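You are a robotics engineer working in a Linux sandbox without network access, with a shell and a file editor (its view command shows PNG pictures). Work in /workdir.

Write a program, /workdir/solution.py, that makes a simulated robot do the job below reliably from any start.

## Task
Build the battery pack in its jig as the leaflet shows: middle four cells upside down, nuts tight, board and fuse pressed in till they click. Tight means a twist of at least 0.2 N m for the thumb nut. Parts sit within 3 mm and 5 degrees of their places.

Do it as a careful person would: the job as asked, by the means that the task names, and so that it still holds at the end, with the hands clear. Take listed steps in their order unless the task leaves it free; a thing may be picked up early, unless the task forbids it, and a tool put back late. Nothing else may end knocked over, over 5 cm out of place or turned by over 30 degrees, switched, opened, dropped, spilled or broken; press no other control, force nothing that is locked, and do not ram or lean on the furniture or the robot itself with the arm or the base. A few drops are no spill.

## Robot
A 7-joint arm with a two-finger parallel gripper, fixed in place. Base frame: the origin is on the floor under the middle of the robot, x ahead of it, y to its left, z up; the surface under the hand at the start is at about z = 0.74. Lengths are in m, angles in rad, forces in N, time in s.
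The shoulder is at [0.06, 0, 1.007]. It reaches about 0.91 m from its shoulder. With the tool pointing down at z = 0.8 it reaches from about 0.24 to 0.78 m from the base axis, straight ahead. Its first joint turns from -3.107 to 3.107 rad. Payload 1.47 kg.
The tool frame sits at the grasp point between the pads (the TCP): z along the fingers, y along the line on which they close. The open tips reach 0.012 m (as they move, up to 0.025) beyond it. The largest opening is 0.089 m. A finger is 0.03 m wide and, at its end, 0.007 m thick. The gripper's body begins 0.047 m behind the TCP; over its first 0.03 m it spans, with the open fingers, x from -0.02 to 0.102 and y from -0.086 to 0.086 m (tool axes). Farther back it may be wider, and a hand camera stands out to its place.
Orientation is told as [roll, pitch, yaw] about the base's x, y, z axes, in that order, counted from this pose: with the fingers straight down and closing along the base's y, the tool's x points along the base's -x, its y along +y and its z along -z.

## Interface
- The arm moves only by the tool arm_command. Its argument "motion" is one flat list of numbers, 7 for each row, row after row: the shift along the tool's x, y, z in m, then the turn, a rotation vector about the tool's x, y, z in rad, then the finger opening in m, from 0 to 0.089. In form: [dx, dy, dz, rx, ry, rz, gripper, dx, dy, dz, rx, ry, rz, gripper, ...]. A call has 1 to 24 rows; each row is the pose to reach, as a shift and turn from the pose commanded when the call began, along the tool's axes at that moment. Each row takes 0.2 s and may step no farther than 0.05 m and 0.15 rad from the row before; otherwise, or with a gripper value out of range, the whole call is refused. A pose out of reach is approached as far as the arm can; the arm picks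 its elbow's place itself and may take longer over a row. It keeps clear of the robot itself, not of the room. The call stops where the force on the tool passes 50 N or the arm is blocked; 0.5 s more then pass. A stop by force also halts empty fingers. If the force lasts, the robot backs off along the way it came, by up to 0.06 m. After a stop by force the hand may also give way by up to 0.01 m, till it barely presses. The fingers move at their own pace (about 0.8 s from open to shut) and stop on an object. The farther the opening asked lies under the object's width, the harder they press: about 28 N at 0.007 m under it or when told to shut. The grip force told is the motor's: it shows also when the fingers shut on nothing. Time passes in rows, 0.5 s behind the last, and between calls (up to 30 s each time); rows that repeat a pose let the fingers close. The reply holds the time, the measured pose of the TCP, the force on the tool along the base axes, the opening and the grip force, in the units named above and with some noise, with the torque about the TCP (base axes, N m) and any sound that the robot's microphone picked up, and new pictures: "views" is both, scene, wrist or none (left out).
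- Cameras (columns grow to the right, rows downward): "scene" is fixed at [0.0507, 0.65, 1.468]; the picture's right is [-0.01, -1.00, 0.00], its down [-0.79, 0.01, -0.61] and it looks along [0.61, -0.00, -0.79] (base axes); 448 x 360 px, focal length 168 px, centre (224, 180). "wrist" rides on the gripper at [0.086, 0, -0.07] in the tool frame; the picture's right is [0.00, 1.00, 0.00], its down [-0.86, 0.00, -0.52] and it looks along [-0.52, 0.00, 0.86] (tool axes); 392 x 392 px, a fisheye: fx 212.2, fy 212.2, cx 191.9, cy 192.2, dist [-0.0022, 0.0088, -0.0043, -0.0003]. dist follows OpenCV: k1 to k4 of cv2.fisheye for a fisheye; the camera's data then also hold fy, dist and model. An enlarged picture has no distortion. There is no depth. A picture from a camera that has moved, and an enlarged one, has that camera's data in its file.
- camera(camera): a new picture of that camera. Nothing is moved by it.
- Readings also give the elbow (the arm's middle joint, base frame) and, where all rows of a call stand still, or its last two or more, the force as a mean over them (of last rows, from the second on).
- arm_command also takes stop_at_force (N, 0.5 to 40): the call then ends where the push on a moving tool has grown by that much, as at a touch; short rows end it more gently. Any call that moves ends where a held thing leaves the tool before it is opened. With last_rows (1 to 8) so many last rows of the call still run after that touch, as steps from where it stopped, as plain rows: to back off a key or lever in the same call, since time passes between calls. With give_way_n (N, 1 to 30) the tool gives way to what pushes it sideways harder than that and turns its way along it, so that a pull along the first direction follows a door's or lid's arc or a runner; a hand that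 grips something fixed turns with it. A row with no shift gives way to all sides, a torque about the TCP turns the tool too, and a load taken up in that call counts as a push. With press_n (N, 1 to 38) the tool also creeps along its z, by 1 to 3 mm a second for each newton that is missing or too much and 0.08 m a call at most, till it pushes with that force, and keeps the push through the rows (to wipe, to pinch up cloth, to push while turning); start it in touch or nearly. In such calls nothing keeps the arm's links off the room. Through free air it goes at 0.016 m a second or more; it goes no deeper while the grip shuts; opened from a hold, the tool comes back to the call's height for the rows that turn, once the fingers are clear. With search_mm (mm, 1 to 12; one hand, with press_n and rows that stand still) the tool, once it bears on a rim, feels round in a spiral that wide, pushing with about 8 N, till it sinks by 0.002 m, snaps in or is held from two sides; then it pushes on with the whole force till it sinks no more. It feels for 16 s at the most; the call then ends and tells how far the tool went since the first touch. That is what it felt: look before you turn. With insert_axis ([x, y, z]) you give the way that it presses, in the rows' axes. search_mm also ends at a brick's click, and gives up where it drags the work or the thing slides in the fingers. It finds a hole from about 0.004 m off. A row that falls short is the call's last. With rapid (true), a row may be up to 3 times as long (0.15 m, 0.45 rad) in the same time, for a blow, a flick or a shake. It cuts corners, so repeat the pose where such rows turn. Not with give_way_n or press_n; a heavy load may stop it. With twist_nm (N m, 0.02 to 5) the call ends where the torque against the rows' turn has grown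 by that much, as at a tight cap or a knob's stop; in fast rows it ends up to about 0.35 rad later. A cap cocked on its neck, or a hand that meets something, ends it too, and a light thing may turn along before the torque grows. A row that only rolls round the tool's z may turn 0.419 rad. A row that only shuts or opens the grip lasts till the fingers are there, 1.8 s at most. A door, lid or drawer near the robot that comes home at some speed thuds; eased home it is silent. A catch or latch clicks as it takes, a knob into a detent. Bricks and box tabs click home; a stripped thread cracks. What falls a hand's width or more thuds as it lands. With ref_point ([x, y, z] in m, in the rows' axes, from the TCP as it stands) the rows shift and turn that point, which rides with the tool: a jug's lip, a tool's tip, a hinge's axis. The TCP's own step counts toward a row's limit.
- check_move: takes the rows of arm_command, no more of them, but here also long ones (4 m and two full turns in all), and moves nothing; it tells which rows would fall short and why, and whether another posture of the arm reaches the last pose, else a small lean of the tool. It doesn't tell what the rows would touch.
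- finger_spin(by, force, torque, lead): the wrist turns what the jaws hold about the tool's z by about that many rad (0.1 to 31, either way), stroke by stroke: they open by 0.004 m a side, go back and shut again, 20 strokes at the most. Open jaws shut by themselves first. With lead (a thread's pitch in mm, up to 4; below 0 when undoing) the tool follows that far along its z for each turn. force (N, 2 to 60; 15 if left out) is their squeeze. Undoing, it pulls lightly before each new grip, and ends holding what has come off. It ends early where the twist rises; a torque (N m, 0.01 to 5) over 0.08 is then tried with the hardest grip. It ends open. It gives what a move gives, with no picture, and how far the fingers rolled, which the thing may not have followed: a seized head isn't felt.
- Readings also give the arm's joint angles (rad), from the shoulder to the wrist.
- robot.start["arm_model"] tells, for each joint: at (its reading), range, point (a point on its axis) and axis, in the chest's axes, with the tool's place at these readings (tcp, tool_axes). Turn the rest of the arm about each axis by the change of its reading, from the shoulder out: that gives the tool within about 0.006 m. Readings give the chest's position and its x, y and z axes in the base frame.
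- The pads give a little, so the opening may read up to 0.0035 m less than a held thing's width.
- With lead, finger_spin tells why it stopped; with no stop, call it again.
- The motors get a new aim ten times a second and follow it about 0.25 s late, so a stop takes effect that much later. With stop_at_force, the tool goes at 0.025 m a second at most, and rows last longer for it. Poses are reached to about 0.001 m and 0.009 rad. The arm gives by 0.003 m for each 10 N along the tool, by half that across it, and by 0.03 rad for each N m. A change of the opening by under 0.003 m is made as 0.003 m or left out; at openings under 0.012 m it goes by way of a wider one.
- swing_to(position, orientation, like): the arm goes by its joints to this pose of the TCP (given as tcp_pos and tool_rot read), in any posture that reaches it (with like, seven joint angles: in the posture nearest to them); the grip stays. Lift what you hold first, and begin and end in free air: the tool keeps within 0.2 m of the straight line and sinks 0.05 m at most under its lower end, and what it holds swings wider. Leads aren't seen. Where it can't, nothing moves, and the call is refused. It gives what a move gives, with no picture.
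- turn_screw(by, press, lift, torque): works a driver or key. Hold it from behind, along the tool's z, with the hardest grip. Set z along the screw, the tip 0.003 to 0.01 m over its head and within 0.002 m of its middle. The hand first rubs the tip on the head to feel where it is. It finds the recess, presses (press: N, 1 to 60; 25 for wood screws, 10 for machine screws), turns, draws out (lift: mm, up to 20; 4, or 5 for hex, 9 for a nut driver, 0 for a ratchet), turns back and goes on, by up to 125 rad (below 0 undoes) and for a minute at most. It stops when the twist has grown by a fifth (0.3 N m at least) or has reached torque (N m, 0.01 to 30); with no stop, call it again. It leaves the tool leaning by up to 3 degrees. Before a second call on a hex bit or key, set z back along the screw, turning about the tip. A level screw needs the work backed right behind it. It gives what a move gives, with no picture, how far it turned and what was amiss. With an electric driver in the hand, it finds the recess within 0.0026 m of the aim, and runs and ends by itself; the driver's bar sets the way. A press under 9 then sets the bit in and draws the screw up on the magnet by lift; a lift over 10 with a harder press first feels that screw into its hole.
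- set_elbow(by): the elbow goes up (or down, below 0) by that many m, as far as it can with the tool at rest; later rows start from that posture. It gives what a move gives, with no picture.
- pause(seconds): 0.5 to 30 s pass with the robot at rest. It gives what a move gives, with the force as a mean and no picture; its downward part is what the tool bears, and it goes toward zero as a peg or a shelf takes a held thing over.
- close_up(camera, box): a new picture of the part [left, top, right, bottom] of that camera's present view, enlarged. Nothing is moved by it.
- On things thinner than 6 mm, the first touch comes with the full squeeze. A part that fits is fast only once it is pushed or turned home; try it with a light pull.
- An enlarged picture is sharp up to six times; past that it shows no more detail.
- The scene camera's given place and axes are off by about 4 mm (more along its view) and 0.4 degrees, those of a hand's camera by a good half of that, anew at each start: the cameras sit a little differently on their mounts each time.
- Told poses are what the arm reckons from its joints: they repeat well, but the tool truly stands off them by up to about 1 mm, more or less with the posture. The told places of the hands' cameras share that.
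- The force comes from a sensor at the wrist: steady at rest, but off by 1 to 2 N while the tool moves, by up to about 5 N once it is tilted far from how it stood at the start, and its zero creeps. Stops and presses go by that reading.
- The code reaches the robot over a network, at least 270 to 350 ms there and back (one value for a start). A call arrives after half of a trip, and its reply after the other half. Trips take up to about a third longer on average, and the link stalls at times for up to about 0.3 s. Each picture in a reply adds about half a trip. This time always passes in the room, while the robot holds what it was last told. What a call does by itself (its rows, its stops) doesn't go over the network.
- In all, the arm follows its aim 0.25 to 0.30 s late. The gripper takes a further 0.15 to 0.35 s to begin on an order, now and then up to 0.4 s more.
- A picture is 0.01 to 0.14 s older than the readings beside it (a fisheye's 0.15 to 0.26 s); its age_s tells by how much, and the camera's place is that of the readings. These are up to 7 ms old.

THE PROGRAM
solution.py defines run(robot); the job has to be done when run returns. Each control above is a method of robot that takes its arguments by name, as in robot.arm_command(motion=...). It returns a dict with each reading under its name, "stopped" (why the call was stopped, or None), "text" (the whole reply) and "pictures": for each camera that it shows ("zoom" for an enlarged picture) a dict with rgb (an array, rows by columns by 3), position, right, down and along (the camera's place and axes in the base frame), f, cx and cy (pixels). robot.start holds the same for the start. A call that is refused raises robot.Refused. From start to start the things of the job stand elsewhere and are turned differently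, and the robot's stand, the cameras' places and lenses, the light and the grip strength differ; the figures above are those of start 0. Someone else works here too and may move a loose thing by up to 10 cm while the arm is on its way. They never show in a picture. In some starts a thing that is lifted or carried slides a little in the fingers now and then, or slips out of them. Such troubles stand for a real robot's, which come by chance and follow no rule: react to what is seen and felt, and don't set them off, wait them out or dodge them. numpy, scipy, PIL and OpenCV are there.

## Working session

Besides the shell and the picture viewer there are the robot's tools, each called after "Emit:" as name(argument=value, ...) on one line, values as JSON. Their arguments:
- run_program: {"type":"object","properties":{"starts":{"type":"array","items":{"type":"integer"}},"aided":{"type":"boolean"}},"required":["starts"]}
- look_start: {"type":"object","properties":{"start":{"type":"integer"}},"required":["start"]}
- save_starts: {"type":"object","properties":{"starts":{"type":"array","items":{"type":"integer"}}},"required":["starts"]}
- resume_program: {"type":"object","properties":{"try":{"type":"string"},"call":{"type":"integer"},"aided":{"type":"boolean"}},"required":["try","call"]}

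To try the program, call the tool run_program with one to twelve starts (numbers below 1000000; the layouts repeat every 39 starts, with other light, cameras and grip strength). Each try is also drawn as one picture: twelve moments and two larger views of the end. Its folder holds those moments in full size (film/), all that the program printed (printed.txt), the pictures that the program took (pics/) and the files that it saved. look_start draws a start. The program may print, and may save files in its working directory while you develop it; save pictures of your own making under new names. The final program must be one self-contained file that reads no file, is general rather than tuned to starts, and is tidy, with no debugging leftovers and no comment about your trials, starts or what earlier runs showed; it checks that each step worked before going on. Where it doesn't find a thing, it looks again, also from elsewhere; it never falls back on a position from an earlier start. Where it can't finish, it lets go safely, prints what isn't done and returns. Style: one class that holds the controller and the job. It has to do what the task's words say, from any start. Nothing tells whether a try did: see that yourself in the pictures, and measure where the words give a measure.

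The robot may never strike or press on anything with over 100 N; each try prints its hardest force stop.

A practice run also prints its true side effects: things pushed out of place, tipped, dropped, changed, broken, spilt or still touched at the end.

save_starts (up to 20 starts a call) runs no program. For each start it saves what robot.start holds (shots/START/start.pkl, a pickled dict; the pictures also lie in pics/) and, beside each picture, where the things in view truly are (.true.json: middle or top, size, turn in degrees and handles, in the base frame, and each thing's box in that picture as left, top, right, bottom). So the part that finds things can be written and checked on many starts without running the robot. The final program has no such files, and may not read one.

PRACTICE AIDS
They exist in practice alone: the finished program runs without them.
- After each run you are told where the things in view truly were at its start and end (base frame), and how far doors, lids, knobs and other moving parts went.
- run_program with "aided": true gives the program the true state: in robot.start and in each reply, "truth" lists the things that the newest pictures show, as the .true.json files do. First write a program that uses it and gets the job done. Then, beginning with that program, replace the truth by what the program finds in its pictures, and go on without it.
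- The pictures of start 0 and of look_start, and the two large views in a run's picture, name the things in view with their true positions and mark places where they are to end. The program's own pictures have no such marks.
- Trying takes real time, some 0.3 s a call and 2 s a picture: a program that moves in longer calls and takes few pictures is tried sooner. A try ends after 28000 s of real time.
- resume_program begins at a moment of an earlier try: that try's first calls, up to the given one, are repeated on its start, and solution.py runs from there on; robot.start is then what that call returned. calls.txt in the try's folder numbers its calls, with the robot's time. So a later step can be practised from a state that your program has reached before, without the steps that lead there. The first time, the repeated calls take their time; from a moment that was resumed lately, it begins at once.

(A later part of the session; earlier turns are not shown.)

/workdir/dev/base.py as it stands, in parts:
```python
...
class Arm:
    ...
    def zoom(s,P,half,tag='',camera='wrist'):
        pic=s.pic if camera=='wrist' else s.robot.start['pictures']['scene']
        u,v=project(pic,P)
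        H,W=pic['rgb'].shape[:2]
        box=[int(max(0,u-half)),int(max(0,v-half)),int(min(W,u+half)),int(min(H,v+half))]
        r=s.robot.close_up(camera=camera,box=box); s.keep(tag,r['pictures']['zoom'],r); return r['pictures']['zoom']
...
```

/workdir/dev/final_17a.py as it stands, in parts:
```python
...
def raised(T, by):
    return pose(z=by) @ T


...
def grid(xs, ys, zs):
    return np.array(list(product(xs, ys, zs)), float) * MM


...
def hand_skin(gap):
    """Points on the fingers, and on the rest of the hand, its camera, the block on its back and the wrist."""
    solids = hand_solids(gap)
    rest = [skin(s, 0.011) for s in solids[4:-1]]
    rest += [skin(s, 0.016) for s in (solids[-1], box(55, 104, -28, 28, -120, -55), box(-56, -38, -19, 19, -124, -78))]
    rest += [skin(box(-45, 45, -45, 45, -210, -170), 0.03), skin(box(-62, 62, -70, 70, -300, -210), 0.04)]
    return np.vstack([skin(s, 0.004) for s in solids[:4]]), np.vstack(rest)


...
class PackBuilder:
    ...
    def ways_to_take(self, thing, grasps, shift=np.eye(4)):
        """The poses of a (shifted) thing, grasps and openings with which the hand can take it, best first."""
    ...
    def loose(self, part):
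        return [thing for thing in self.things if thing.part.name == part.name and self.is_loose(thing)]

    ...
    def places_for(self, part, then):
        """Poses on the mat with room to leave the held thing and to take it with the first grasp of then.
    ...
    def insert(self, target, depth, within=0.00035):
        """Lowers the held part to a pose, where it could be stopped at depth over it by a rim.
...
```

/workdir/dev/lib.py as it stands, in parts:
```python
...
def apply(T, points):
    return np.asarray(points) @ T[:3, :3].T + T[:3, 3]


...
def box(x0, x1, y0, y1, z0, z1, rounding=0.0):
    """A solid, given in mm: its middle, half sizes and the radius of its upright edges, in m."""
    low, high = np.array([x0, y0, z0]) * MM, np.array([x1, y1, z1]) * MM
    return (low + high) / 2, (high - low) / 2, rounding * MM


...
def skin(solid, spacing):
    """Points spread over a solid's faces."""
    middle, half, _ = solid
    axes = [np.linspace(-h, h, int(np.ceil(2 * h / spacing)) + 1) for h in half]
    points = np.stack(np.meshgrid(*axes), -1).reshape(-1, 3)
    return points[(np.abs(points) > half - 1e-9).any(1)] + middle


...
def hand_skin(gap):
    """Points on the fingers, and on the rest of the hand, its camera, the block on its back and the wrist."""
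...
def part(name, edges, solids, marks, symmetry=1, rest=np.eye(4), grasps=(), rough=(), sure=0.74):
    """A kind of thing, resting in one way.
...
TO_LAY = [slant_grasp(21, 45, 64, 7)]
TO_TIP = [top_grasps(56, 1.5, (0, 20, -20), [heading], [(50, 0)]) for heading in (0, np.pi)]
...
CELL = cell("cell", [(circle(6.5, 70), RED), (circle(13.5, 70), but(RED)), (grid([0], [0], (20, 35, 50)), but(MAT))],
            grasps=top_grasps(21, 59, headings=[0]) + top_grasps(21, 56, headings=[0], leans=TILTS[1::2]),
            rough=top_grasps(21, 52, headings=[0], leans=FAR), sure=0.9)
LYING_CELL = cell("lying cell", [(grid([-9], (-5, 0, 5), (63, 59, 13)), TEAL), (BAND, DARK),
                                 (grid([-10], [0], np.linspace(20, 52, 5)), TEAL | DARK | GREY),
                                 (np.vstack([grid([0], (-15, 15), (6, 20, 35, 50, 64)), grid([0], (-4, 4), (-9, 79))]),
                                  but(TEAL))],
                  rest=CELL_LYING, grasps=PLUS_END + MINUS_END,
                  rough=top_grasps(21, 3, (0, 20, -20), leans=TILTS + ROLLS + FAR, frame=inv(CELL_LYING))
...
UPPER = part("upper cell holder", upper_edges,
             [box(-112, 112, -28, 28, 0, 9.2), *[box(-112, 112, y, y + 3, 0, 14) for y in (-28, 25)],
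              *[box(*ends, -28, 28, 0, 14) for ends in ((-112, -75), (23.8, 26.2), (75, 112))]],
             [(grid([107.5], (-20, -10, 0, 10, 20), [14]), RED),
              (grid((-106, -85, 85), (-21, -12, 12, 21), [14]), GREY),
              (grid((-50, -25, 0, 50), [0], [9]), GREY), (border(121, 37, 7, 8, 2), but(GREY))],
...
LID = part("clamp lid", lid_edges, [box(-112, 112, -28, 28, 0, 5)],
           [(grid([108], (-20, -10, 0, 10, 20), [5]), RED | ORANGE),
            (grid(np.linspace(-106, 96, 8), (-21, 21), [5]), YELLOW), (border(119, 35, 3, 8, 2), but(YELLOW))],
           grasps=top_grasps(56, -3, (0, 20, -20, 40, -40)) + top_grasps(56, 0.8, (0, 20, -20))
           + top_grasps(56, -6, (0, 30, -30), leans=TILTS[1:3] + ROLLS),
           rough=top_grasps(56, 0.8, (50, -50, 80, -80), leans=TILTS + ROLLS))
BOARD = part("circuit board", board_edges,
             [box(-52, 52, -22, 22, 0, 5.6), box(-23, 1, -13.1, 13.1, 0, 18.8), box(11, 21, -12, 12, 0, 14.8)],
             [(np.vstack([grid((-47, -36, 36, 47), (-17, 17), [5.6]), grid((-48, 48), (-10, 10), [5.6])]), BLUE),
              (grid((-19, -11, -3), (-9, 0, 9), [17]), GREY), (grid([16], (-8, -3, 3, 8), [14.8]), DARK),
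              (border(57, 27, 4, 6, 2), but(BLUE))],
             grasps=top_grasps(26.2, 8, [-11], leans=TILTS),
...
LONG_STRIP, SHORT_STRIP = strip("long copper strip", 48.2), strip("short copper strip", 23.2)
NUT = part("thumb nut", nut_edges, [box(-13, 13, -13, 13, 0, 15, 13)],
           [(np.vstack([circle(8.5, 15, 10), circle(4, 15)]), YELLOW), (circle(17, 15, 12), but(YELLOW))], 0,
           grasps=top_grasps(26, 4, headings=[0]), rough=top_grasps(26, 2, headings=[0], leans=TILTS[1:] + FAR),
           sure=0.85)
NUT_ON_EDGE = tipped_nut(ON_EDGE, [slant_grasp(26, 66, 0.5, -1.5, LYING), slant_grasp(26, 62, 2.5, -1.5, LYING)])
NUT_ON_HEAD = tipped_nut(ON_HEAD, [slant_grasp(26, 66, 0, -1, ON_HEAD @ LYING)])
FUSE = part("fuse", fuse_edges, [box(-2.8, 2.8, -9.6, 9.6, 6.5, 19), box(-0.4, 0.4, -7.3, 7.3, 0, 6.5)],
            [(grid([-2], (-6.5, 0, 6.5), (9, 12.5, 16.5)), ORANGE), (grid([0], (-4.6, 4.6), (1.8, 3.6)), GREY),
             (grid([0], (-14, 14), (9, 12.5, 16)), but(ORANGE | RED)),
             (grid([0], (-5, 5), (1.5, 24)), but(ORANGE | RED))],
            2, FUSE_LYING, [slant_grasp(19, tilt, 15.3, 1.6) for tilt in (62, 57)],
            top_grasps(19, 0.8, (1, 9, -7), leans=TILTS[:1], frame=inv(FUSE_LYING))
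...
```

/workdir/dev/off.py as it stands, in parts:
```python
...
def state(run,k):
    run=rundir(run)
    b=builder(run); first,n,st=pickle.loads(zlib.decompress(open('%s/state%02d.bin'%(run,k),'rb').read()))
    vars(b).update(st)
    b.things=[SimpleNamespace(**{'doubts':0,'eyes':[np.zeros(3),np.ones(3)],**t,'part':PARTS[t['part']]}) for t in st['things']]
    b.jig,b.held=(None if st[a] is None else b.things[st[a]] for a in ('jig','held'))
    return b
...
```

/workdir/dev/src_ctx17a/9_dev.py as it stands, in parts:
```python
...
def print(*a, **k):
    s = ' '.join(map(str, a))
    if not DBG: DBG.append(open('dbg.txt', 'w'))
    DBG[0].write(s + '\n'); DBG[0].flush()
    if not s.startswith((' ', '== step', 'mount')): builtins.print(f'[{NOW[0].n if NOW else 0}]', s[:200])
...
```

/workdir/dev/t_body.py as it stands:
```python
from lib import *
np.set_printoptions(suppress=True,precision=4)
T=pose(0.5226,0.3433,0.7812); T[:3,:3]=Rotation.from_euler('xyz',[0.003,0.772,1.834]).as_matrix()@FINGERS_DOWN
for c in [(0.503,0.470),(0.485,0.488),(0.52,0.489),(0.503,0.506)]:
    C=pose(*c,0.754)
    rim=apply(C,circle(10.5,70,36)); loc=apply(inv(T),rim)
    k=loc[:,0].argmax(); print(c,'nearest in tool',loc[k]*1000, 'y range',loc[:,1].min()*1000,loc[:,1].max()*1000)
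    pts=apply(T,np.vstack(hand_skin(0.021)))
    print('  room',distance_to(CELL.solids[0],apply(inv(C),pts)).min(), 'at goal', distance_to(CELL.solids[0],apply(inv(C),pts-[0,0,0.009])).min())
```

Emit:
run_program(starts=[234,235,236,237,238,239,240,241,242,243,244,245])

```text
start 234: the program ran to its end; ended at 1726 s after 784 calls; force stops 0; side effects: none; picture: runs/072_start234/film.png
truly, at the start (base frame, m): round cell middle [0.093, 0.596, 0.779], turned -106.0 degrees; round cell middle [0.127, 0.572, 0.779], turned -59.0 degrees; round cell middle [0.162, 0.547, 0.779], turned -12.0 degrees; round cell middle [0.196, 0.522, 0.779], turned -105.0 degrees; round cell middle [0.118, 0.63, 0.779], turned -58.0 degrees; round cell middle [0.152, 0.606, 0.779], turned -11.0 degrees; round cell middle [0.186, 0.581, 0.779], turned -104.0 degrees; round cell middle [0.22, 0.556, 0.779], turned -57.0 degrees; round cell middle [0.143, 0.664, 0.779], turned -10.0 degrees; round cell middle [0.177, 0.64, 0.779], turned -103.0 degrees; round cell middle [0.211, 0.615, 0.779], turned -56.0 degrees; round cell middle [0.245, 0.59, 0.779], turned -9.0 degrees; upper cell holder middle [0.539, 0.018, 0.747], turned 132.0 degrees; long copper strip middle [0.378, 0.516, 0.75], turned 134.0 degrees; short copper strip middle [0.393, 0.2, 0.75], turned -179.0 degrees; clamp lid middle [0.566, 0.155, 0.76], turned -38.0 degrees
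truly, at the end (base frame, m): upper cell holder middle [0.396, 0.382, 0.819], turned -45.0 degrees; long copper strip middle [0.377, 0.401, 0.834], turned -45.0 degrees; short copper strip middle [0.431, 0.347, 0.834], turned -45.0 degrees; clamp lid middle [0.396, 0.382, 0.829], turned -45.0 degrees; thumb nut middle [0.328, 0.45, 0.839], turned -117.0 degrees; thumb nut middle [0.464, 0.314, 0.839], turned 160.0 degrees; fused circuit board middle [0.405, 0.373, 0.841], turned -45.0 degrees; flat fuse middle [0.416, 0.362, 0.849], turned -45.0 degrees; lower cell holder middle [0.396, 0.382, 0.794], turned -45.0 degrees; leaflet middle [0.583, 0.577, 0.873], turned -49.0 degrees; lid rest middle [0.59, 0.137, 0.749], turned -38.0 degrees; twelve-well cell stand middle [0.169, 0.593, 0.751], turned -36.0 degrees
cell 3: the cell slipped out of the fingers
The pack is built.

start 235: the program ran to its end; ended at 1560 s after 696 calls; force stops 0; side effects: none; picture: runs/072_start235/film.png
truly, at the start (base frame, m): round cell middle [0.14, 0.494, 0.779], turned -114.0 degrees; round cell middle [0.17, 0.465, 0.779], turned -67.0 degrees; round cell middle [0.201, 0.436, 0.779], turned -20.0 degrees; round cell middle [0.231, 0.407, 0.779], turned -113.0 degrees; round cell middle [0.189, 0.66, 0.775], turned 169.0 degrees; round cell middle [0.199, 0.495, 0.779], turned -19.0 degrees; round cell middle [0.23, 0.466, 0.779], turned -112.0 degrees; round cell middle [0.26, 0.437, 0.779], turned -65.0 degrees; round cell middle [0.29, 0.604, 0.775], turned 8.0 degrees; round cell middle [0.228, 0.525, 0.779], turned -111.0 degrees; round cell middle [0.259, 0.496, 0.779], turned -64.0 degrees; round cell middle [0.289, 0.467, 0.779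], turned -17.0 degrees; upper cell holder middle [0.525, 0.014, 0.747], turned -48.0 degrees; long copper strip middle [0.403, 0.248, 0.75], turned 110.0 degrees; short copper strip middle [0.489, 0.408, 0.75], turned -78.0 degrees; clamp lid middle [0.588, 0.163, 0.76], turned -44.0 degrees
truly, at the end (base frame, m): upper cell holder middle [0.432, 0.346, 0.819], turned -45.0 degrees; long copper strip middle [0.413, 0.364, 0.834], turned 135.0 degrees; short copper strip middle [0.468, 0.31, 0.834], turned -45.0 degrees; clamp lid middle [0.432, 0.346, 0.829], turned -45.0 degrees; thumb nut middle [0.5, 0.278, 0.839], turned -113.0 degrees; thumb nut middle [0.364, 0.414, 0.839], turned 34.0 degrees; fused circuit board middle [0.441, 0.337, 0.841], turned -45.0 degrees; flat fuse middle [0.452, 0.326, 0.849], turned -45.0 degrees; lower cell holder middle [0.432, 0.346, 0.794], turned -45.0 degrees; leaflet middle [0.711, 0.438, 0.873], turned -53.0 degrees; lid rest middle [0.61, 0.143, 0.749], turned -44.0 degrees; twelve-well cell stand middle [0.215, 0.48, 0.751], turned -44.0 degrees
The pack is built.

start 236: the program ran to its end; ended at 1762 s after 758 calls; force stops 0; side effects: none; picture: runs/072_start236/film.png
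truly, at the start (base frame, m): round cell middle [0.099, 0.587, 0.779], turned -116.0 degrees; round cell middle [0.128, 0.557, 0.779], turned -69.0 degrees; round cell middle [0.157, 0.526, 0.779], turned -22.0 degrees; round cell middle [0.186, 0.496, 0.779], turned -115.0 degrees; round cell middle [0.13, 0.616, 0.779], turned -68.0 degrees; round cell middle [0.159, 0.586, 0.779], turned -21.0 degrees; round cell middle [0.188, 0.555, 0.779], turned -114.0 degrees; round cell middle [0.217, 0.525, 0.779], turned -67.0 degrees; round cell middle [0.219, 0.734, 0.775], turned -152.0 degrees; round cell middle [0.189, 0.615, 0.779], turned -113.0 degrees; round cell middle [0.218, 0.584, 0.779], turned -66.0 degrees; round cell middle [0.247, 0.554, 0.779], turned -19.0 degrees; upper cell holder middle [0.482, 0.062, 0.747], turned -30.0 degrees; long copper strip middle [0.256, 0.298, 0.75], turned 121.0 degrees; short copper strip middle [0.395, 0.484, 0.75], turned 51.0 degrees; clamp lid middle [0.53, 0.177, 0.76], turned -45.0 degrees
truly, at the end (base frame, m): upper cell holder middle [0.361, 0.417, 0.819], turned -45.0 degrees; long copper strip middle [0.343, 0.435, 0.834], turned -45.0 degrees; short copper strip middle [0.397, 0.382, 0.834], turned 135.0 degrees; clamp lid middle [0.361, 0.417, 0.829], turned -45.0 degrees; thumb nut middle [0.293, 0.485, 0.839], turned 19.0 degrees; thumb nut middle [0.429, 0.349, 0.839], turned 134.0 degrees; fused circuit board middle [0.37, 0.408, 0.841], turned -45.0 degrees; flat fuse middle [0.381, 0.397, 0.849], turned 135.0 degrees; lower cell holder middle [0.361, 0.417, 0.794], turned -45.0 degrees; leaflet middle [0.546, 0.601, 0.873], turned -40.0 degrees; lid rest middle [0.552, 0.156, 0.749], turned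 -45.0 degrees; twelve-well cell stand middle [0.173, 0.571, 0.751], turned -46.0 degrees
cell 6: the lying cell slipped out of the fingers
cell 7: the lying cell slipped out of the fingers
fuse: the fuse slipped out of the fingers
The pack is built.

start 237: the program ran to its end; ended at 1587 s after 696 calls; force stops 0; side effects: none; picture: runs/072_start237/film.png
truly, at the start (base frame, m): round cell middle [0.16, 0.615, 0.779], turned -133.0 degrees; round cell middle [0.179, 0.577, 0.779], turned -86.0 degrees; round cell middle [0.199, 0.54, 0.779], turned -39.0 degrees; round cell middle [0.218, 0.502, 0.779], turned -132.0 degrees; round cell middle [0.198, 0.634, 0.779], turned -85.0 degrees; round cell middle [0.217, 0.596, 0.779], turned -38.0 degrees; round cell middle [0.236, 0.559, 0.779], turned -131.0 degrees; round cell middle [0.255, 0.522, 0.779], turned -84.0 degrees; round cell middle [0.235, 0.653, 0.779], turned -37.0 degrees; round cell middle [0.254, 0.616, 0.779], turned -130.0 degrees; round cell middle [0.273, 0.578, 0.779], turned -83.0 degrees; round cell middle [0.362, 0.525, 0.775], turned 51.0 degrees; upper cell holder middle [0.577, 0.045, 0.747], turned -58.0 degrees; long copper strip middle [0.317, 0.363, 0.75], turned -52.0 degrees; short copper strip middle [0.638, 0.287, 0.75], turned -106.0 degrees; clamp lid middle [0.618, 0.171, 0.76], turned -53.0 degrees
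truly, at the end (base frame, m): upper cell holder middle [0.466, 0.382, 0.819], turned -45.0 degrees; long copper strip middle [0.449, 0.399, 0.834], turned 135.0 degrees; short copper strip middle [0.502, 0.346, 0.834], turned 135.0 degrees; clamp lid middle [0.467, 0.382, 0.829], turned -45.0 degrees; thumb nut middle [0.399, 0.45, 0.839], turned 56.0 degrees; thumb nut middle [0.534, 0.313, 0.839], turned 64.0 degrees; fused circuit board middle [0.476, 0.373, 0.841], turned -45.0 degrees; flat fuse middle [0.487, 0.362, 0.849], turned -45.0 degrees; lower cell holder middle [0.467, 0.382, 0.794], turned -45.0 degrees; leaflet middle [0.714, 0.51, 0.873], turned -44.0 degrees; lid rest middle [0.636, 0.147, 0.749], turned -53.0 degrees; twelve-well cell stand middle [0.226, 0.578, 0.751], turned -63.0 degrees
The pack is built.

start 238: the program ran to its end; ended at 1870 s after 859 calls; force stops 0; side effects: none; picture: runs/072_start238/film.png
truly, at the start (base frame, m): round cell middle [0.327, 0.622, 0.779], turned -121.0 degrees; round cell middle [0.353, 0.589, 0.779], turned -74.0 degrees; round cell middle [0.38, 0.557, 0.779], turned -27.0 degrees; round cell middle [0.406, 0.524, 0.779], turned -120.0 degrees; round cell middle [0.36, 0.648, 0.779], turned -73.0 degrees; round cell middle [0.386, 0.616, 0.779], turned -26.0 degrees; round cell middle [0.412, 0.583, 0.779], turned -119.0 degrees; round cell middle [0.439, 0.55, 0.779], turned -72.0 degrees; round cell middle [0.392, 0.675, 0.779], turned -25.0 degrees; round cell middle [0.419, 0.642, 0.779], turned -118.0 degrees; round cell middle [0.445, 0.609, 0.779], turned -71.0 degrees; round cell middle [0.471, 0.577, 0.779], turned -24.0 degrees; upper cell holder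 middle [0.588, 0.082, 0.747], turned -43.0 degrees; long copper strip middle [0.454, 0.324, 0.75], turned -111.0 degrees; short copper strip middle [0.651, 0.247, 0.75], turned 81.0 degrees; clamp lid middle [0.762, 0.125, 0.76], turned -36.0 degrees
truly, at the end (base frame, m): upper cell holder middle [0.538, 0.382, 0.819], turned -45.0 degrees; long copper strip middle [0.52, 0.4, 0.834], turned -45.0 degrees; short copper strip middle [0.573, 0.346, 0.834], turned -45.0 degrees; clamp lid middle [0.538, 0.382, 0.829], turned -45.0 degrees; thumb nut middle [0.47, 0.45, 0.839], turned 31.0 degrees; thumb nut middle [0.606, 0.314, 0.839], turned 100.0 degrees; fused circuit board middle [0.547, 0.373, 0.841], turned -45.0 degrees; flat fuse middle [0.558, 0.361, 0.849], turned -45.0 degrees; lower cell holder middle [0.538, 0.382, 0.794], turned -45.0 degrees; leaflet middle [0.732, 0.457, 0.873], turned -56.0 degrees; twelve-well cell stand middle [0.399, 0.599, 0.751], turned -51.0 degrees; lid rest middle [0.786, 0.107, 0.749], turned -36.0 degrees
cell 7: the lying cell slipped out of the fingers
long strip: the long copper strip doesn't go in
The pack is built.

start 239: the program ran to its end; ended at 1807 s after 826 calls; force stops 0; side effects: none; picture: runs/072_start239/film.png
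truly, at the start (base frame, m): round cell middle [0.078, 0.565, 0.779], turned -94.0 degrees; round cell middle [0.116, 0.548, 0.779], turned -47.0 degrees; round cell middle [0.154, 0.531, 0.779], turned 0.0 degrees; round cell middle [0.193, 0.513, 0.779], turned -93.0 degrees; round cell middle [0.095, 0.604, 0.779], turned -46.0 degrees; round cell middle [0.133, 0.586, 0.779], turned 1.0 degrees; round cell middle [0.171, 0.569, 0.779], turned -92.0 degrees; round cell middle [0.21, 0.552, 0.779], turned -45.0 degrees; round cell middle [0.112, 0.642, 0.779], turned 2.0 degrees; round cell middle [0.15, 0.625, 0.779], turned -91.0 degrees; round cell middle [0.189, 0.607, 0.779], turned -44.0 degrees; round cell middle [0.227, 0.59, 0.779], turned 3.0 degrees; upper cell holder middle [0.481, 0.03, 0.747], turned -46.0 degrees; long copper strip middle [0.255, 0.303, 0.75], turned 75.0 degrees; short copper strip middle [0.362, 0.267, 0.75], turned 152.0 degrees; clamp lid middle [0.586, 0.104, 0.76], turned -41.0 degrees
truly, at the end (base frame, m): upper cell holder middle [0.396, 0.382, 0.819], turned -45.0 degrees; long copper strip middle [0.379, 0.4, 0.834], turned -45.0 degrees; short copper strip middle [0.431, 0.346, 0.834], turned 135.0 degrees; clamp lid middle [0.397, 0.381, 0.829], turned -45.0 degrees; thumb nut middle [0.464, 0.314, 0.839], turned -134.0 degrees; thumb nut middle [0.329, 0.45, 0.839], turned 124.0 degrees; fused circuit board middle [0.406, 0.372, 0.841], turned -45.0 degrees; flat fuse middle [0.417, 0.361, 0.849], turned -45.0 degrees; lower cell holder middle [0.396, 0.382, 0.794], turned -45.0 degrees; leaflet middle [0.622, 0.57, 0.873], turned -47.0 degrees; lid rest middle [0.609, 0.084, 0.749], turned -41.0 degrees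; twelve-well cell stand middle [0.152, 0.578, 0.751], turned -24.0 degrees
cell 5: the cell slipped out of the fingers
cell 6: the cell slipped out of the fingers
cell 7: the lying cell slipped out of the fingers
short strip: the short copper strip slipped out of the fingers
lid: the clamp lid slipped out of the fingers
The pack is built.

start 240: the program ran to its end; ended at 1717 s after 810 calls; force stops 0; side effects: none; picture: runs/072_start240/film.png
truly, at the start (base frame, m): round cell middle [0.119, 0.524, 0.779], turned -106.0 degrees; round cell middle [0.153, 0.499, 0.779], turned -59.0 degrees; round cell middle [0.187, 0.475, 0.779], turned -12.0 degrees; round cell middle [0.299, 0.297, 0.775], turned -50.0 degrees; round cell middle [0.144, 0.558, 0.779], turned -58.0 degrees; round cell middle [0.178, 0.533, 0.779], turned -11.0 degrees; round cell middle [0.212, 0.509, 0.779], turned -104.0 degrees; round cell middle [0.246, 0.484, 0.779], turned -57.0 degrees; round cell middle [0.169, 0.592, 0.779], turned -10.0 degrees; round cell middle [0.203, 0.567, 0.779], turned -103.0 degrees; round cell middle [0.237, 0.543, 0.779], turned -56.0 degrees; round cell middle [0.336, 0.476, 0.775], turned -104.0 degrees; upper cell holder middle [0.602, -0.046, 0.747], turned -49.0 degrees; long copper strip middle [0.507, 0.379, 0.75], turned 130.0 degrees; short copper strip middle [0.381, 0.169, 0.75], turned -12.0 degrees; clamp lid middle [0.588, 0.116, 0.76], turned -57.0 degrees
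truly, at the end (base frame, m): upper cell holder middle [0.432, 0.347, 0.819], turned -45.0 degrees; long copper strip middle [0.413, 0.365, 0.834], turned -45.0 degrees; short copper strip middle [0.467, 0.311, 0.834], turned -45.0 degrees; clamp lid middle [0.432, 0.346, 0.829], turned -45.0 degrees; thumb nut middle [0.499, 0.278, 0.839], turned -75.0 degrees; thumb nut middle [0.364, 0.414, 0.839], turned 52.0 degrees; fused circuit board middle [0.441, 0.337, 0.841], turned -45.0 degrees; flat fuse middle [0.452, 0.326, 0.849], turned 135.0 degrees; lower cell holder middle [0.432, 0.346, 0.794], turned -45.0 degrees; leaflet middle [0.581, 0.604, 0.873], turned -30.0 degrees; lid rest middle [0.604, 0.091, 0.749], turned -57.0 degrees; twelve-well cell stand middle [0.195, 0.521, 0.751], turned -36.0 degrees
The pack is built.

start 241: the program ran to its end; ended at 1918 s after 847 calls; force stops 0; side effects: none; picture: runs/072_start241/film.png
truly, at the start (base frame, m): round cell middle [0.061, 0.583, 0.779], turned -121.0 degrees; round cell middle [0.087, 0.551, 0.779], turned -74.0 degrees; round cell middle [0.114, 0.518, 0.779], turned -27.0 degrees; round cell middle [0.141, 0.486, 0.779], turned -120.0 degrees; round cell middle [0.093, 0.61, 0.779], turned -73.0 degrees; round cell middle [0.12, 0.577, 0.779], turned -26.0 degrees; round cell middle [0.146, 0.545, 0.779], turned -119.0 degrees; round cell middle [0.173, 0.513, 0.779], turned -72.0 degrees; round cell middle [0.263, 0.645, 0.775], turned 132.0 degrees; round cell middle [0.288, 0.582, 0.775], turned 99.0 degrees; round cell middle [0.179, 0.572, 0.779], turned -71.0 degrees; round cell middle [0.205, 0.539, 0.779], turned -24.0 degrees; upper cell holder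 middle [0.561, -0.024, 0.747], turned -55.0 degrees; long copper strip middle [0.264, 0.358, 0.75], turned -94.0 degrees; short copper strip middle [0.416, 0.468, 0.75], turned 135.0 degrees; clamp lid middle [0.519, 0.209, 0.76], turned -40.0 degrees
truly, at the end (base frame, m): 
cell 5: the lying cell slipped out of the fingers
cell 6: the cell slipped out of the fingers
cell 7: the cell slipped out of the fingers
first nut: the thumb nut slipped out of the fingers
second nut: there is no room to take the thumb nut
second nut: the fingers didn't close on the thumb nut
second nut: there is no room to take the thumb nut
second nut: there is no room to take the thumb nut
second nut: there is no room to take the thumb nut
second nut: there is no room to take the thumb nut
second nut: there is no room to take the thumb nut
Not done: second nut, tightening the first nut again, circuit board, fuse

start 242: the program ran to its end; ended at 1521 s after 655 calls; force stops 0; side effects: none; picture: runs/072_start242/film.png
truly, at the start (base frame, m): round cell middle [0.147, 0.641, 0.779], turned -137.0 degrees; round cell middle [0.163, 0.602, 0.779], turned -90.0 degrees; round cell middle [0.18, 0.563, 0.779], turned -43.0 degrees; round cell middle [0.196, 0.524, 0.779], turned -136.0 degrees; round cell middle [0.186, 0.657, 0.779], turned -89.0 degrees; round cell middle [0.202, 0.618, 0.779], turned -42.0 degrees; round cell middle [0.218, 0.579, 0.779], turned -135.0 degrees; round cell middle [0.235, 0.54, 0.779], turned -88.0 degrees; round cell middle [0.225, 0.673, 0.779], turned -41.0 degrees; round cell middle [0.241, 0.634, 0.779], turned -134.0 degrees; round cell middle [0.257, 0.595, 0.779], turned -87.0 degrees; round cell middle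 [0.273, 0.557, 0.779], turned -40.0 degrees; upper cell holder middle [0.428, 0.116, 0.747], turned -45.0 degrees; long copper strip middle [0.055, 0.664, 0.75], turned -124.0 degrees; short copper strip middle [0.423, 0.463, 0.75], turned -122.0 degrees; clamp lid middle [0.573, 0.12, 0.76], turned -49.0 degrees
truly, at the end (base frame, m): upper cell holder middle [0.397, 0.382, 0.819], turned -45.0 degrees; long copper strip middle [0.379, 0.4, 0.834], turned 135.0 degrees; short copper strip middle [0.433, 0.346, 0.834], turned 135.0 degrees; clamp lid middle [0.397, 0.382, 0.829], turned -45.0 degrees; thumb nut middle [0.329, 0.45, 0.839], turned 51.0 degrees; thumb nut middle [0.465, 0.314, 0.839], turned -127.0 degrees; fused circuit board middle [0.406, 0.373, 0.841], turned -45.0 degrees; flat fuse middle [0.417, 0.361, 0.849], turned -45.0 degrees; lower cell holder middle [0.397, 0.382, 0.794], turned -45.0 degrees; leaflet middle [0.609, 0.559, 0.873], turned -56.0 degrees; lid rest middle [0.593, 0.097, 0.749], turned -49.0 degrees; twelve-well cell stand middle [0.21, 0.599, 0.751], turned -67.0 degrees
The pack is built.

start 243: the program ran to its end; ended at 1664 s after 689 calls; force stops 0; side effects: none; picture: runs/072_start243/film.png
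truly, at the start (base frame, m): round cell middle [0.106, 0.547, 0.779], turned -105.0 degrees; round cell middle [0.141, 0.523, 0.779], turned -58.0 degrees; round cell middle [0.175, 0.499, 0.779], turned -11.0 degrees; round cell middle [0.209, 0.475, 0.779], turned -104.0 degrees; round cell middle [0.13, 0.582, 0.779], turned -57.0 degrees; round cell middle [0.165, 0.558, 0.779], turned -10.0 degrees; round cell middle [0.199, 0.534, 0.779], turned -103.0 degrees; round cell middle [0.244, 0.388, 0.775], turned 128.0 degrees; round cell middle [0.396, 0.698, 0.775], turned 174.0 degrees; round cell middle [0.189, 0.592, 0.779], turned -102.0 degrees; round cell middle [0.223, 0.568, 0.779], turned -55.0 degrees; round cell middle [0.258, 0.544, 0.779], turned -8.0 degrees; upper cell holder middle [0.5, 0.07, 0.747], turned -62.0 degrees; long copper strip middle [0.37, 0.261, 0.75], turned -32.0 degrees; short copper strip middle [0.526, 0.393, 0.75], turned -113.0 degrees; clamp lid middle [0.636, 0.091, 0.76], turned -50.0 degrees
truly, at the end (base frame, m): upper cell holder middle [0.431, 0.346, 0.819], turned -45.0 degrees; long copper strip middle [0.413, 0.365, 0.834], turned 135.0 degrees; short copper strip middle [0.467, 0.31, 0.834], turned -45.0 degrees; clamp lid middle [0.431, 0.347, 0.829], turned -45.0 degrees; thumb nut middle [0.499, 0.278, 0.839], turned 123.0 degrees; thumb nut middle [0.364, 0.415, 0.839], turned 2.0 degrees; fused circuit board middle [0.44, 0.338, 0.841], turned -45.0 degrees; flat fuse middle [0.451, 0.327, 0.849], turned -45.0 degrees; lower cell holder middle [0.431, 0.346, 0.794], turned -45.0 degrees; leaflet middle [0.688, 0.474, 0.873], turned -42.0 degrees; lid rest middle [0.655, 0.068, 0.749], turned -50.0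 degrees; twelve-well cell stand middle [0.182, 0.546, 0.751], turned -35.0 degrees
The pack is built.

start 244: the program ran to its end; ended at 1664 s after 758 calls; force stops 0; side effects: none; picture: runs/072_start244/film.png
truly, at the start (base frame, m): round cell middle [0.204, 0.604, 0.779], turned -107.0 degrees; round cell middle [0.237, 0.579, 0.779], turned -60.0 degrees; round cell middle [0.271, 0.553, 0.779], turned -13.0 degrees; round cell middle [0.304, 0.528, 0.779], turned -106.0 degrees; round cell middle [0.229, 0.637, 0.779], turned -59.0 degrees; round cell middle [0.263, 0.612, 0.779], turned -12.0 degrees; round cell middle [0.296, 0.587, 0.779], turned -105.0 degrees; round cell middle [0.33, 0.561, 0.779], turned -58.0 degrees; round cell middle [0.393, 0.712, 0.775], turned 92.0 degrees; round cell middle [0.288, 0.645, 0.779], turned -104.0 degrees; round cell middle [0.322, 0.62, 0.779], turned -57.0 degrees; round cell middle [0.395, 0.537, 0.775], turned 14.0 degrees; upper cell holder middle [0.565, 0.17, 0.747], turned -44.0 degrees; long copper strip middle [0.379, 0.363, 0.75], turned -51.0 degrees; short copper strip middle [0.505, 0.554, 0.75], turned -79.0 degrees; clamp lid middle [0.696, 0.189, 0.76], turned -46.0 degrees
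truly, at the end (base frame, m): upper cell holder middle [0.502, 0.417, 0.819], turned -45.0 degrees; long copper strip middle [0.483, 0.435, 0.834], turned 135.0 degrees; short copper strip middle [0.537, 0.381, 0.834], turned -45.0 degrees; clamp lid middle [0.502, 0.417, 0.829], turned -45.0 degrees; thumb nut middle [0.57, 0.35, 0.839], turned -19.0 degrees; thumb nut middle [0.434, 0.486, 0.839], turned 45.0 degrees; fused circuit board middle [0.511, 0.409, 0.841], turned -45.0 degrees; flat fuse middle [0.522, 0.397, 0.849], turned -45.0 degrees; lower cell holder middle [0.502, 0.418, 0.794], turned -45.0 degrees; leaflet middle [0.74, 0.577, 0.873], turned -51.0 degrees; twelve-well cell stand middle [0.28, 0.599, 0.751], turned -37.0 degrees
The pack is built.

start 245: the program ran to its end; ended at 1677 s after 764 calls; force stops 0; side effects: none; picture: runs/072_start245/film.png
truly, at the start (base frame, m): round cell middle [0.517, 0.094, 0.779], turned -167.0 degrees; round cell middle [0.512, 0.053, 0.779], turned -120.0 degrees; round cell middle [0.507, 0.011, 0.779], turned -73.0 degrees; round cell middle [0.503, -0.031, 0.779], turned -166.0 degrees; round cell middle [0.559, 0.09, 0.779], turned -119.0 degrees; round cell middle [0.554, 0.048, 0.779], turned -72.0 degrees; round cell middle [0.549, 0.006, 0.779], turned -165.0 degrees; round cell middle [0.544, -0.036, 0.779], turned -118.0 degrees; round cell middle [0.765, 0.055, 0.775], turned -180.0 degrees; round cell middle [0.596, 0.043, 0.779], turned -164.0 degrees; round cell middle [0.591, 0.001, 0.779], turned -117.0 degrees; round cell middle [0.586, -0.04, 0.779], turned -70.0 degrees; upper cell holder middle [0.444, -0.549, 0.747], turned -77.0 degrees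; long copper strip middle [0.419, -0.318, 0.75], turned 122.0 degrees; short copper strip middle [0.528, -0.324, 0.75], turned 180.0 degrees; clamp lid middle [0.549, -0.503, 0.76], turned -94.0 degrees
truly, at the end (base frame, m): upper cell holder middle [0.6, -0.21, 0.819], turned -90.0 degrees; long copper strip middle [0.601, -0.184, 0.834], turned 90.0 degrees; short copper strip middle [0.6, -0.26, 0.834], turned -90.0 degrees; clamp lid middle [0.6, -0.21, 0.829], turned -90.0 degrees; thumb nut middle [0.6, -0.306, 0.839], turned -180.0 degrees; thumb nut middle [0.601, -0.114, 0.839], turned 17.0 degrees; fused circuit board middle [0.6, -0.223, 0.841], turned -90.0 degrees; flat fuse middle [0.6, -0.239, 0.849], turned -90.0 degrees; lower cell holder middle [0.6, -0.21, 0.794], turned -90.0 degrees; leaflet middle [0.884, -0.25, 0.873], turned -104.0 degrees; lid rest middle [0.547, -0.533, 0.749], turned -94.0 degrees; twelve-well cell stand middle [0.552, 0.027, 0.751], turned -97.0 degrees
cell 8: the cell slipped out of the fingers
cell 8: the lying cell slipped out of the fingers
The pack is built.
```

```bash
cd /workdir; cmp solution.py dev/final_17a.py && echo same; cmp solution.py runs/072_start241/solution.py && echo ran; wc -l runs/072_start241/calls.txt; python3 - <<'EOF'
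import sys,glob,cv2
sys.path.insert(0,'/workdir/dev')
from show import grid
ims=[];lab=[]
for s in range(234,246):
    f=cv2.imread('/workdir/runs/072_start%d/film.png'%s)
    ims.append(cv2.resize(cv2.imread(sorted(glob.glob('/workdir/runs/072_start%d/pics/*zoom.png'%s),key=lambda f:int(f.split('/')[-1].split('_')[0]))[-1]),(392,392))[...,::-1]); lab.append(s)
grid(ims,'/workdir/pics/b.png',4,0.8,lab)
EOF
```

```text
same
ran
845 runs/072_start241/calls.txt
```

View /workdir/runs/072_start241/film.png

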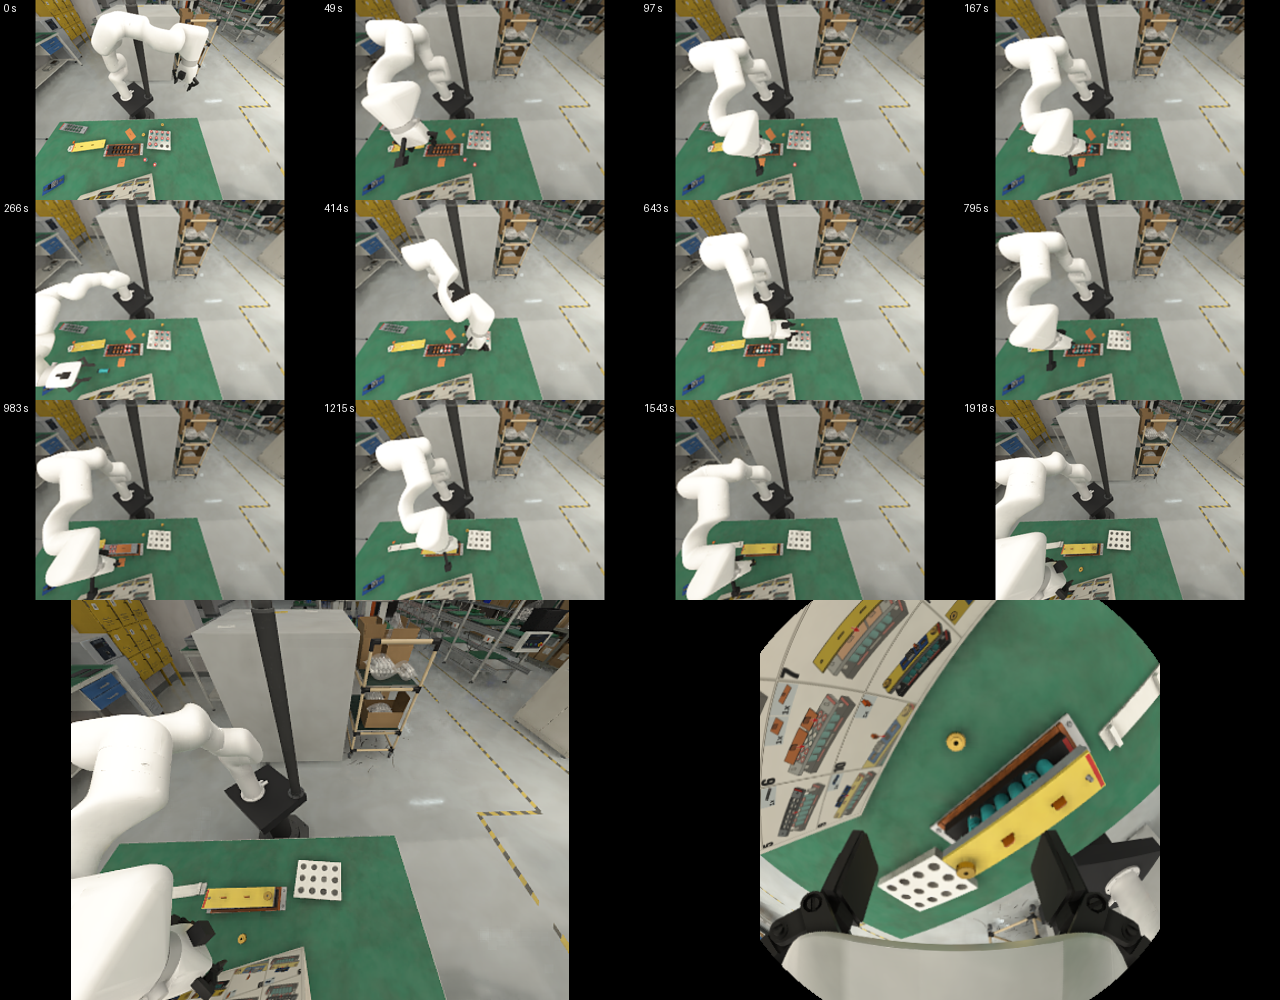

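View /workdir/pics/b.png

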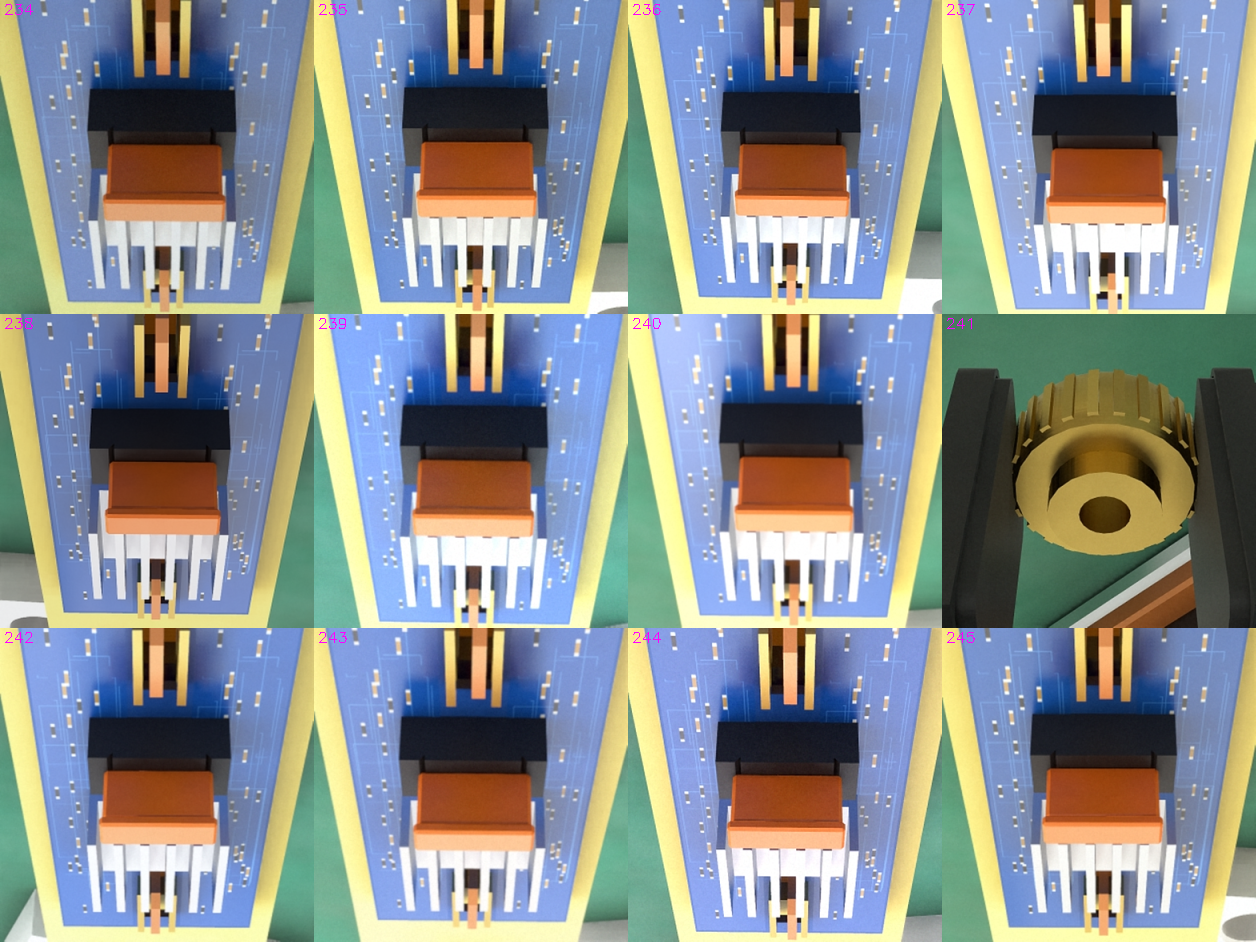

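```bash
cd /workdir/dev && cat > t_low.py <<'EOF'
from lib import *
def low(part,name,grasps,rest=None):
    rest=part.rest if rest is None else rest
    for g in grasps:
        tool=rest@g.tool; f,r=hand_skin(round(g.width,3))
        blk=apply(tool,skin(box(-56,-38,-19,19,-124,-78),0.016))[:,2].min()
        yield name,round(np.degrees(np.arccos(-tool[2,2]))),round(apply(tool,f)[:,2].min()*1e3,1),round(apply(tool,r)[:,2].min()*1e3,1),round(blk*1e3,1)
rows=[]
for n in 'LYING_CELL CELL UPPER LID BOARD LONG_STRIP SHORT_STRIP NUT NUT_ON_EDGE NUT_ON_HEAD FUSE'.split():
    p=globals()[n]; rows+=list(low(p,n,p.grasps))+list(low(p,n+' rough',p.rough))
rows+=list(low(UPPER,'TO_TIP',sum(TO_TIP,[])))+list(low(LYING_CELL,'TO_LAY',TO_LAY))
for r in dict.fromkeys(rows):
    if r[3]<14: print(r)
print('set down:')
for a,b in ((NUT_ON_HEAD,NUT_ON_EDGE),(NUT_ON_EDGE,NUT)): print(list(low(b,'x',a.grasps)))
EOF
python3 t_low.py
```

```text
/workdir/dev/t_low.py:7: RuntimeWarning: invalid value encountered in arccos
  yield name,round(np.degrees(np.arccos(-tool[2,2]))),round(apply(tool,f)[:,2].min()*1e3,1),round(apply(tool,r)[:,2].min()*1e3,1),round(blk*1e3,1)
Traceback (most recent call last):
  File "/workdir/dev/t_low.py", line 10, in <module>
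    p=globals()[n]; rows+=list(low(p,n,p.grasps))+list(low(p,n+' rough',p.rough))
                                                  ~~~~^^^^^^^^^^^^^^^^^^^^^^^^^^^
  File "/workdir/dev/t_low.py", line 7, in low
    yield name,round(np.degrees(np.arccos(-tool[2,2]))),round(apply(tool,f)[:,2].min()*1e3,1),round(apply(tool,r)[:,2].min()*1e3,1),round(blk*1e3,1)
               ~~~~~^^^^^^^^^^^^^^^^^^^^^^^^^^^^^^^^^^^
ValueError: cannot convert float NaN to integer
```

```bash
cd /workdir/dev && sed -i 's/np.arccos(-tool\[2,2\])/np.arccos(np.clip(-tool[2,2],-1,1))/' t_low.py && python3 t_low.py
```

```text
('LYING_CELL', 65, np.float64(3.5), np.float64(9.9), np.float64(9.9))
('NUT_ON_HEAD', 66, np.float64(1.0), np.float64(5.4), np.float64(5.4))
set down:
[('x', 24, np.float64(0.8), np.float64(36.1), np.float64(116.3))]
[('x', 66, np.float64(1.5), np.float64(5.9), np.float64(5.9)), ('x', 62, np.float64(1.5), np.float64(13.6), np.float64(13.6))]
```

```bash
cd /workdir && sed -i 's/box(-56, -38, -19, 19, -124, -78)/box(-54, -38, -19, 19, -122, -80)/' src/1_geom.py dev/t_low.py && ./build.sh lib >/dev/null && cd dev && python3 t_low.py && python3 t_body.py | sed -n 2p && cat > t_nut.py <<'EOF'
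from off import *
import multiprocessing as mp
def one(run):
    b=state(run,18); b.shunned=[]; b.avoided=[]; b.gap=0.026
    nut=max(b.loose(NUT),key=lambda t:t.score); out=[]
    b.held,b.grasp=nut,NUT_ON_HEAD.rough[0]
    T=next(b.places_for(NUT_ON_HEAD,NUT_ON_HEAD.grasps),None); out.append(T is not None)
    for part,turned in ((NUT_ON_HEAD,NUT_ON_EDGE),(NUT_ON_EDGE,NUT)):
        if T is None: break
        b.held=None; nut.part,nut.pose=part,raised(T,-0.0005)
        way=next(b.ways_to_take(nut,part.grasps),None); out.append(way is not None)
        if way is None: break
        b.held,b.grasp=nut,way[1]
        T=next(b.places_for(turned,turned.grasps),None); out.append(T is not None)
    return run,out
if __name__=='__main__':
    with mp.Pool(2) as p:
        for o in p.imap_unordered(one,['61.202','64.211','64.214','64.217','68.225','68.230','61.207','60.10']): print(o,flush=True)
EOF
OMP_NUM_THREADS=1 OPENBLAS_NUM_THREADS=1 timeout 100 python3 t_nut.py; cd ..; ./build.sh final; awk 'length>120' solution.py | wc -l; diff solution.py dev/final_17a.py
```

```text
('LYING_CELL', 65, np.float64(3.5), np.float64(12.5), np.float64(9.9))
('NUT_ON_HEAD', 66, np.float64(1.0), np.float64(8.0), np.float64(5.4))
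set down:
[('x', 24, np.float64(0.8), np.float64(36.1), np.float64(116.3))]
[('x', 66, np.float64(1.5), np.float64(8.5), np.float64(5.9)), ('x', 62, np.float64(1.5), np.float64(16.3), np.float64(13.6))]
  room 0.003947930088717662 at goal -0.002094927139739855
('61.202', [True, True, True, True, True])
('64.211', [True, True, True, True, True])
('64.217', [True, True, True, True, True])
('64.214', [True, True, True, True, True])
('68.230', [True, True, True, True, True])
('68.225', [True, True, True, True, True])
('60.10', [True, True, True, True, True])
('61.207', [True, True, True, True, True])
2297 solution.py
0
154c154
<     rest += [skin(s, 0.016) for s in (solids[-1], box(55, 104, -28, 28, -120, -55), box(-54, -38, -19, 19, -122, -80))]
---
>     rest += [skin(s, 0.016) for s in (solids[-1], box(55, 104, -28, 28, -120, -55), box(-56, -38, -19, 19, -124, -78))]
```

```bash
cd /workdir && cp solution.py dev/final_17b.py && cp -r src dev/src_ctx17b
```

```text
(no output)
```

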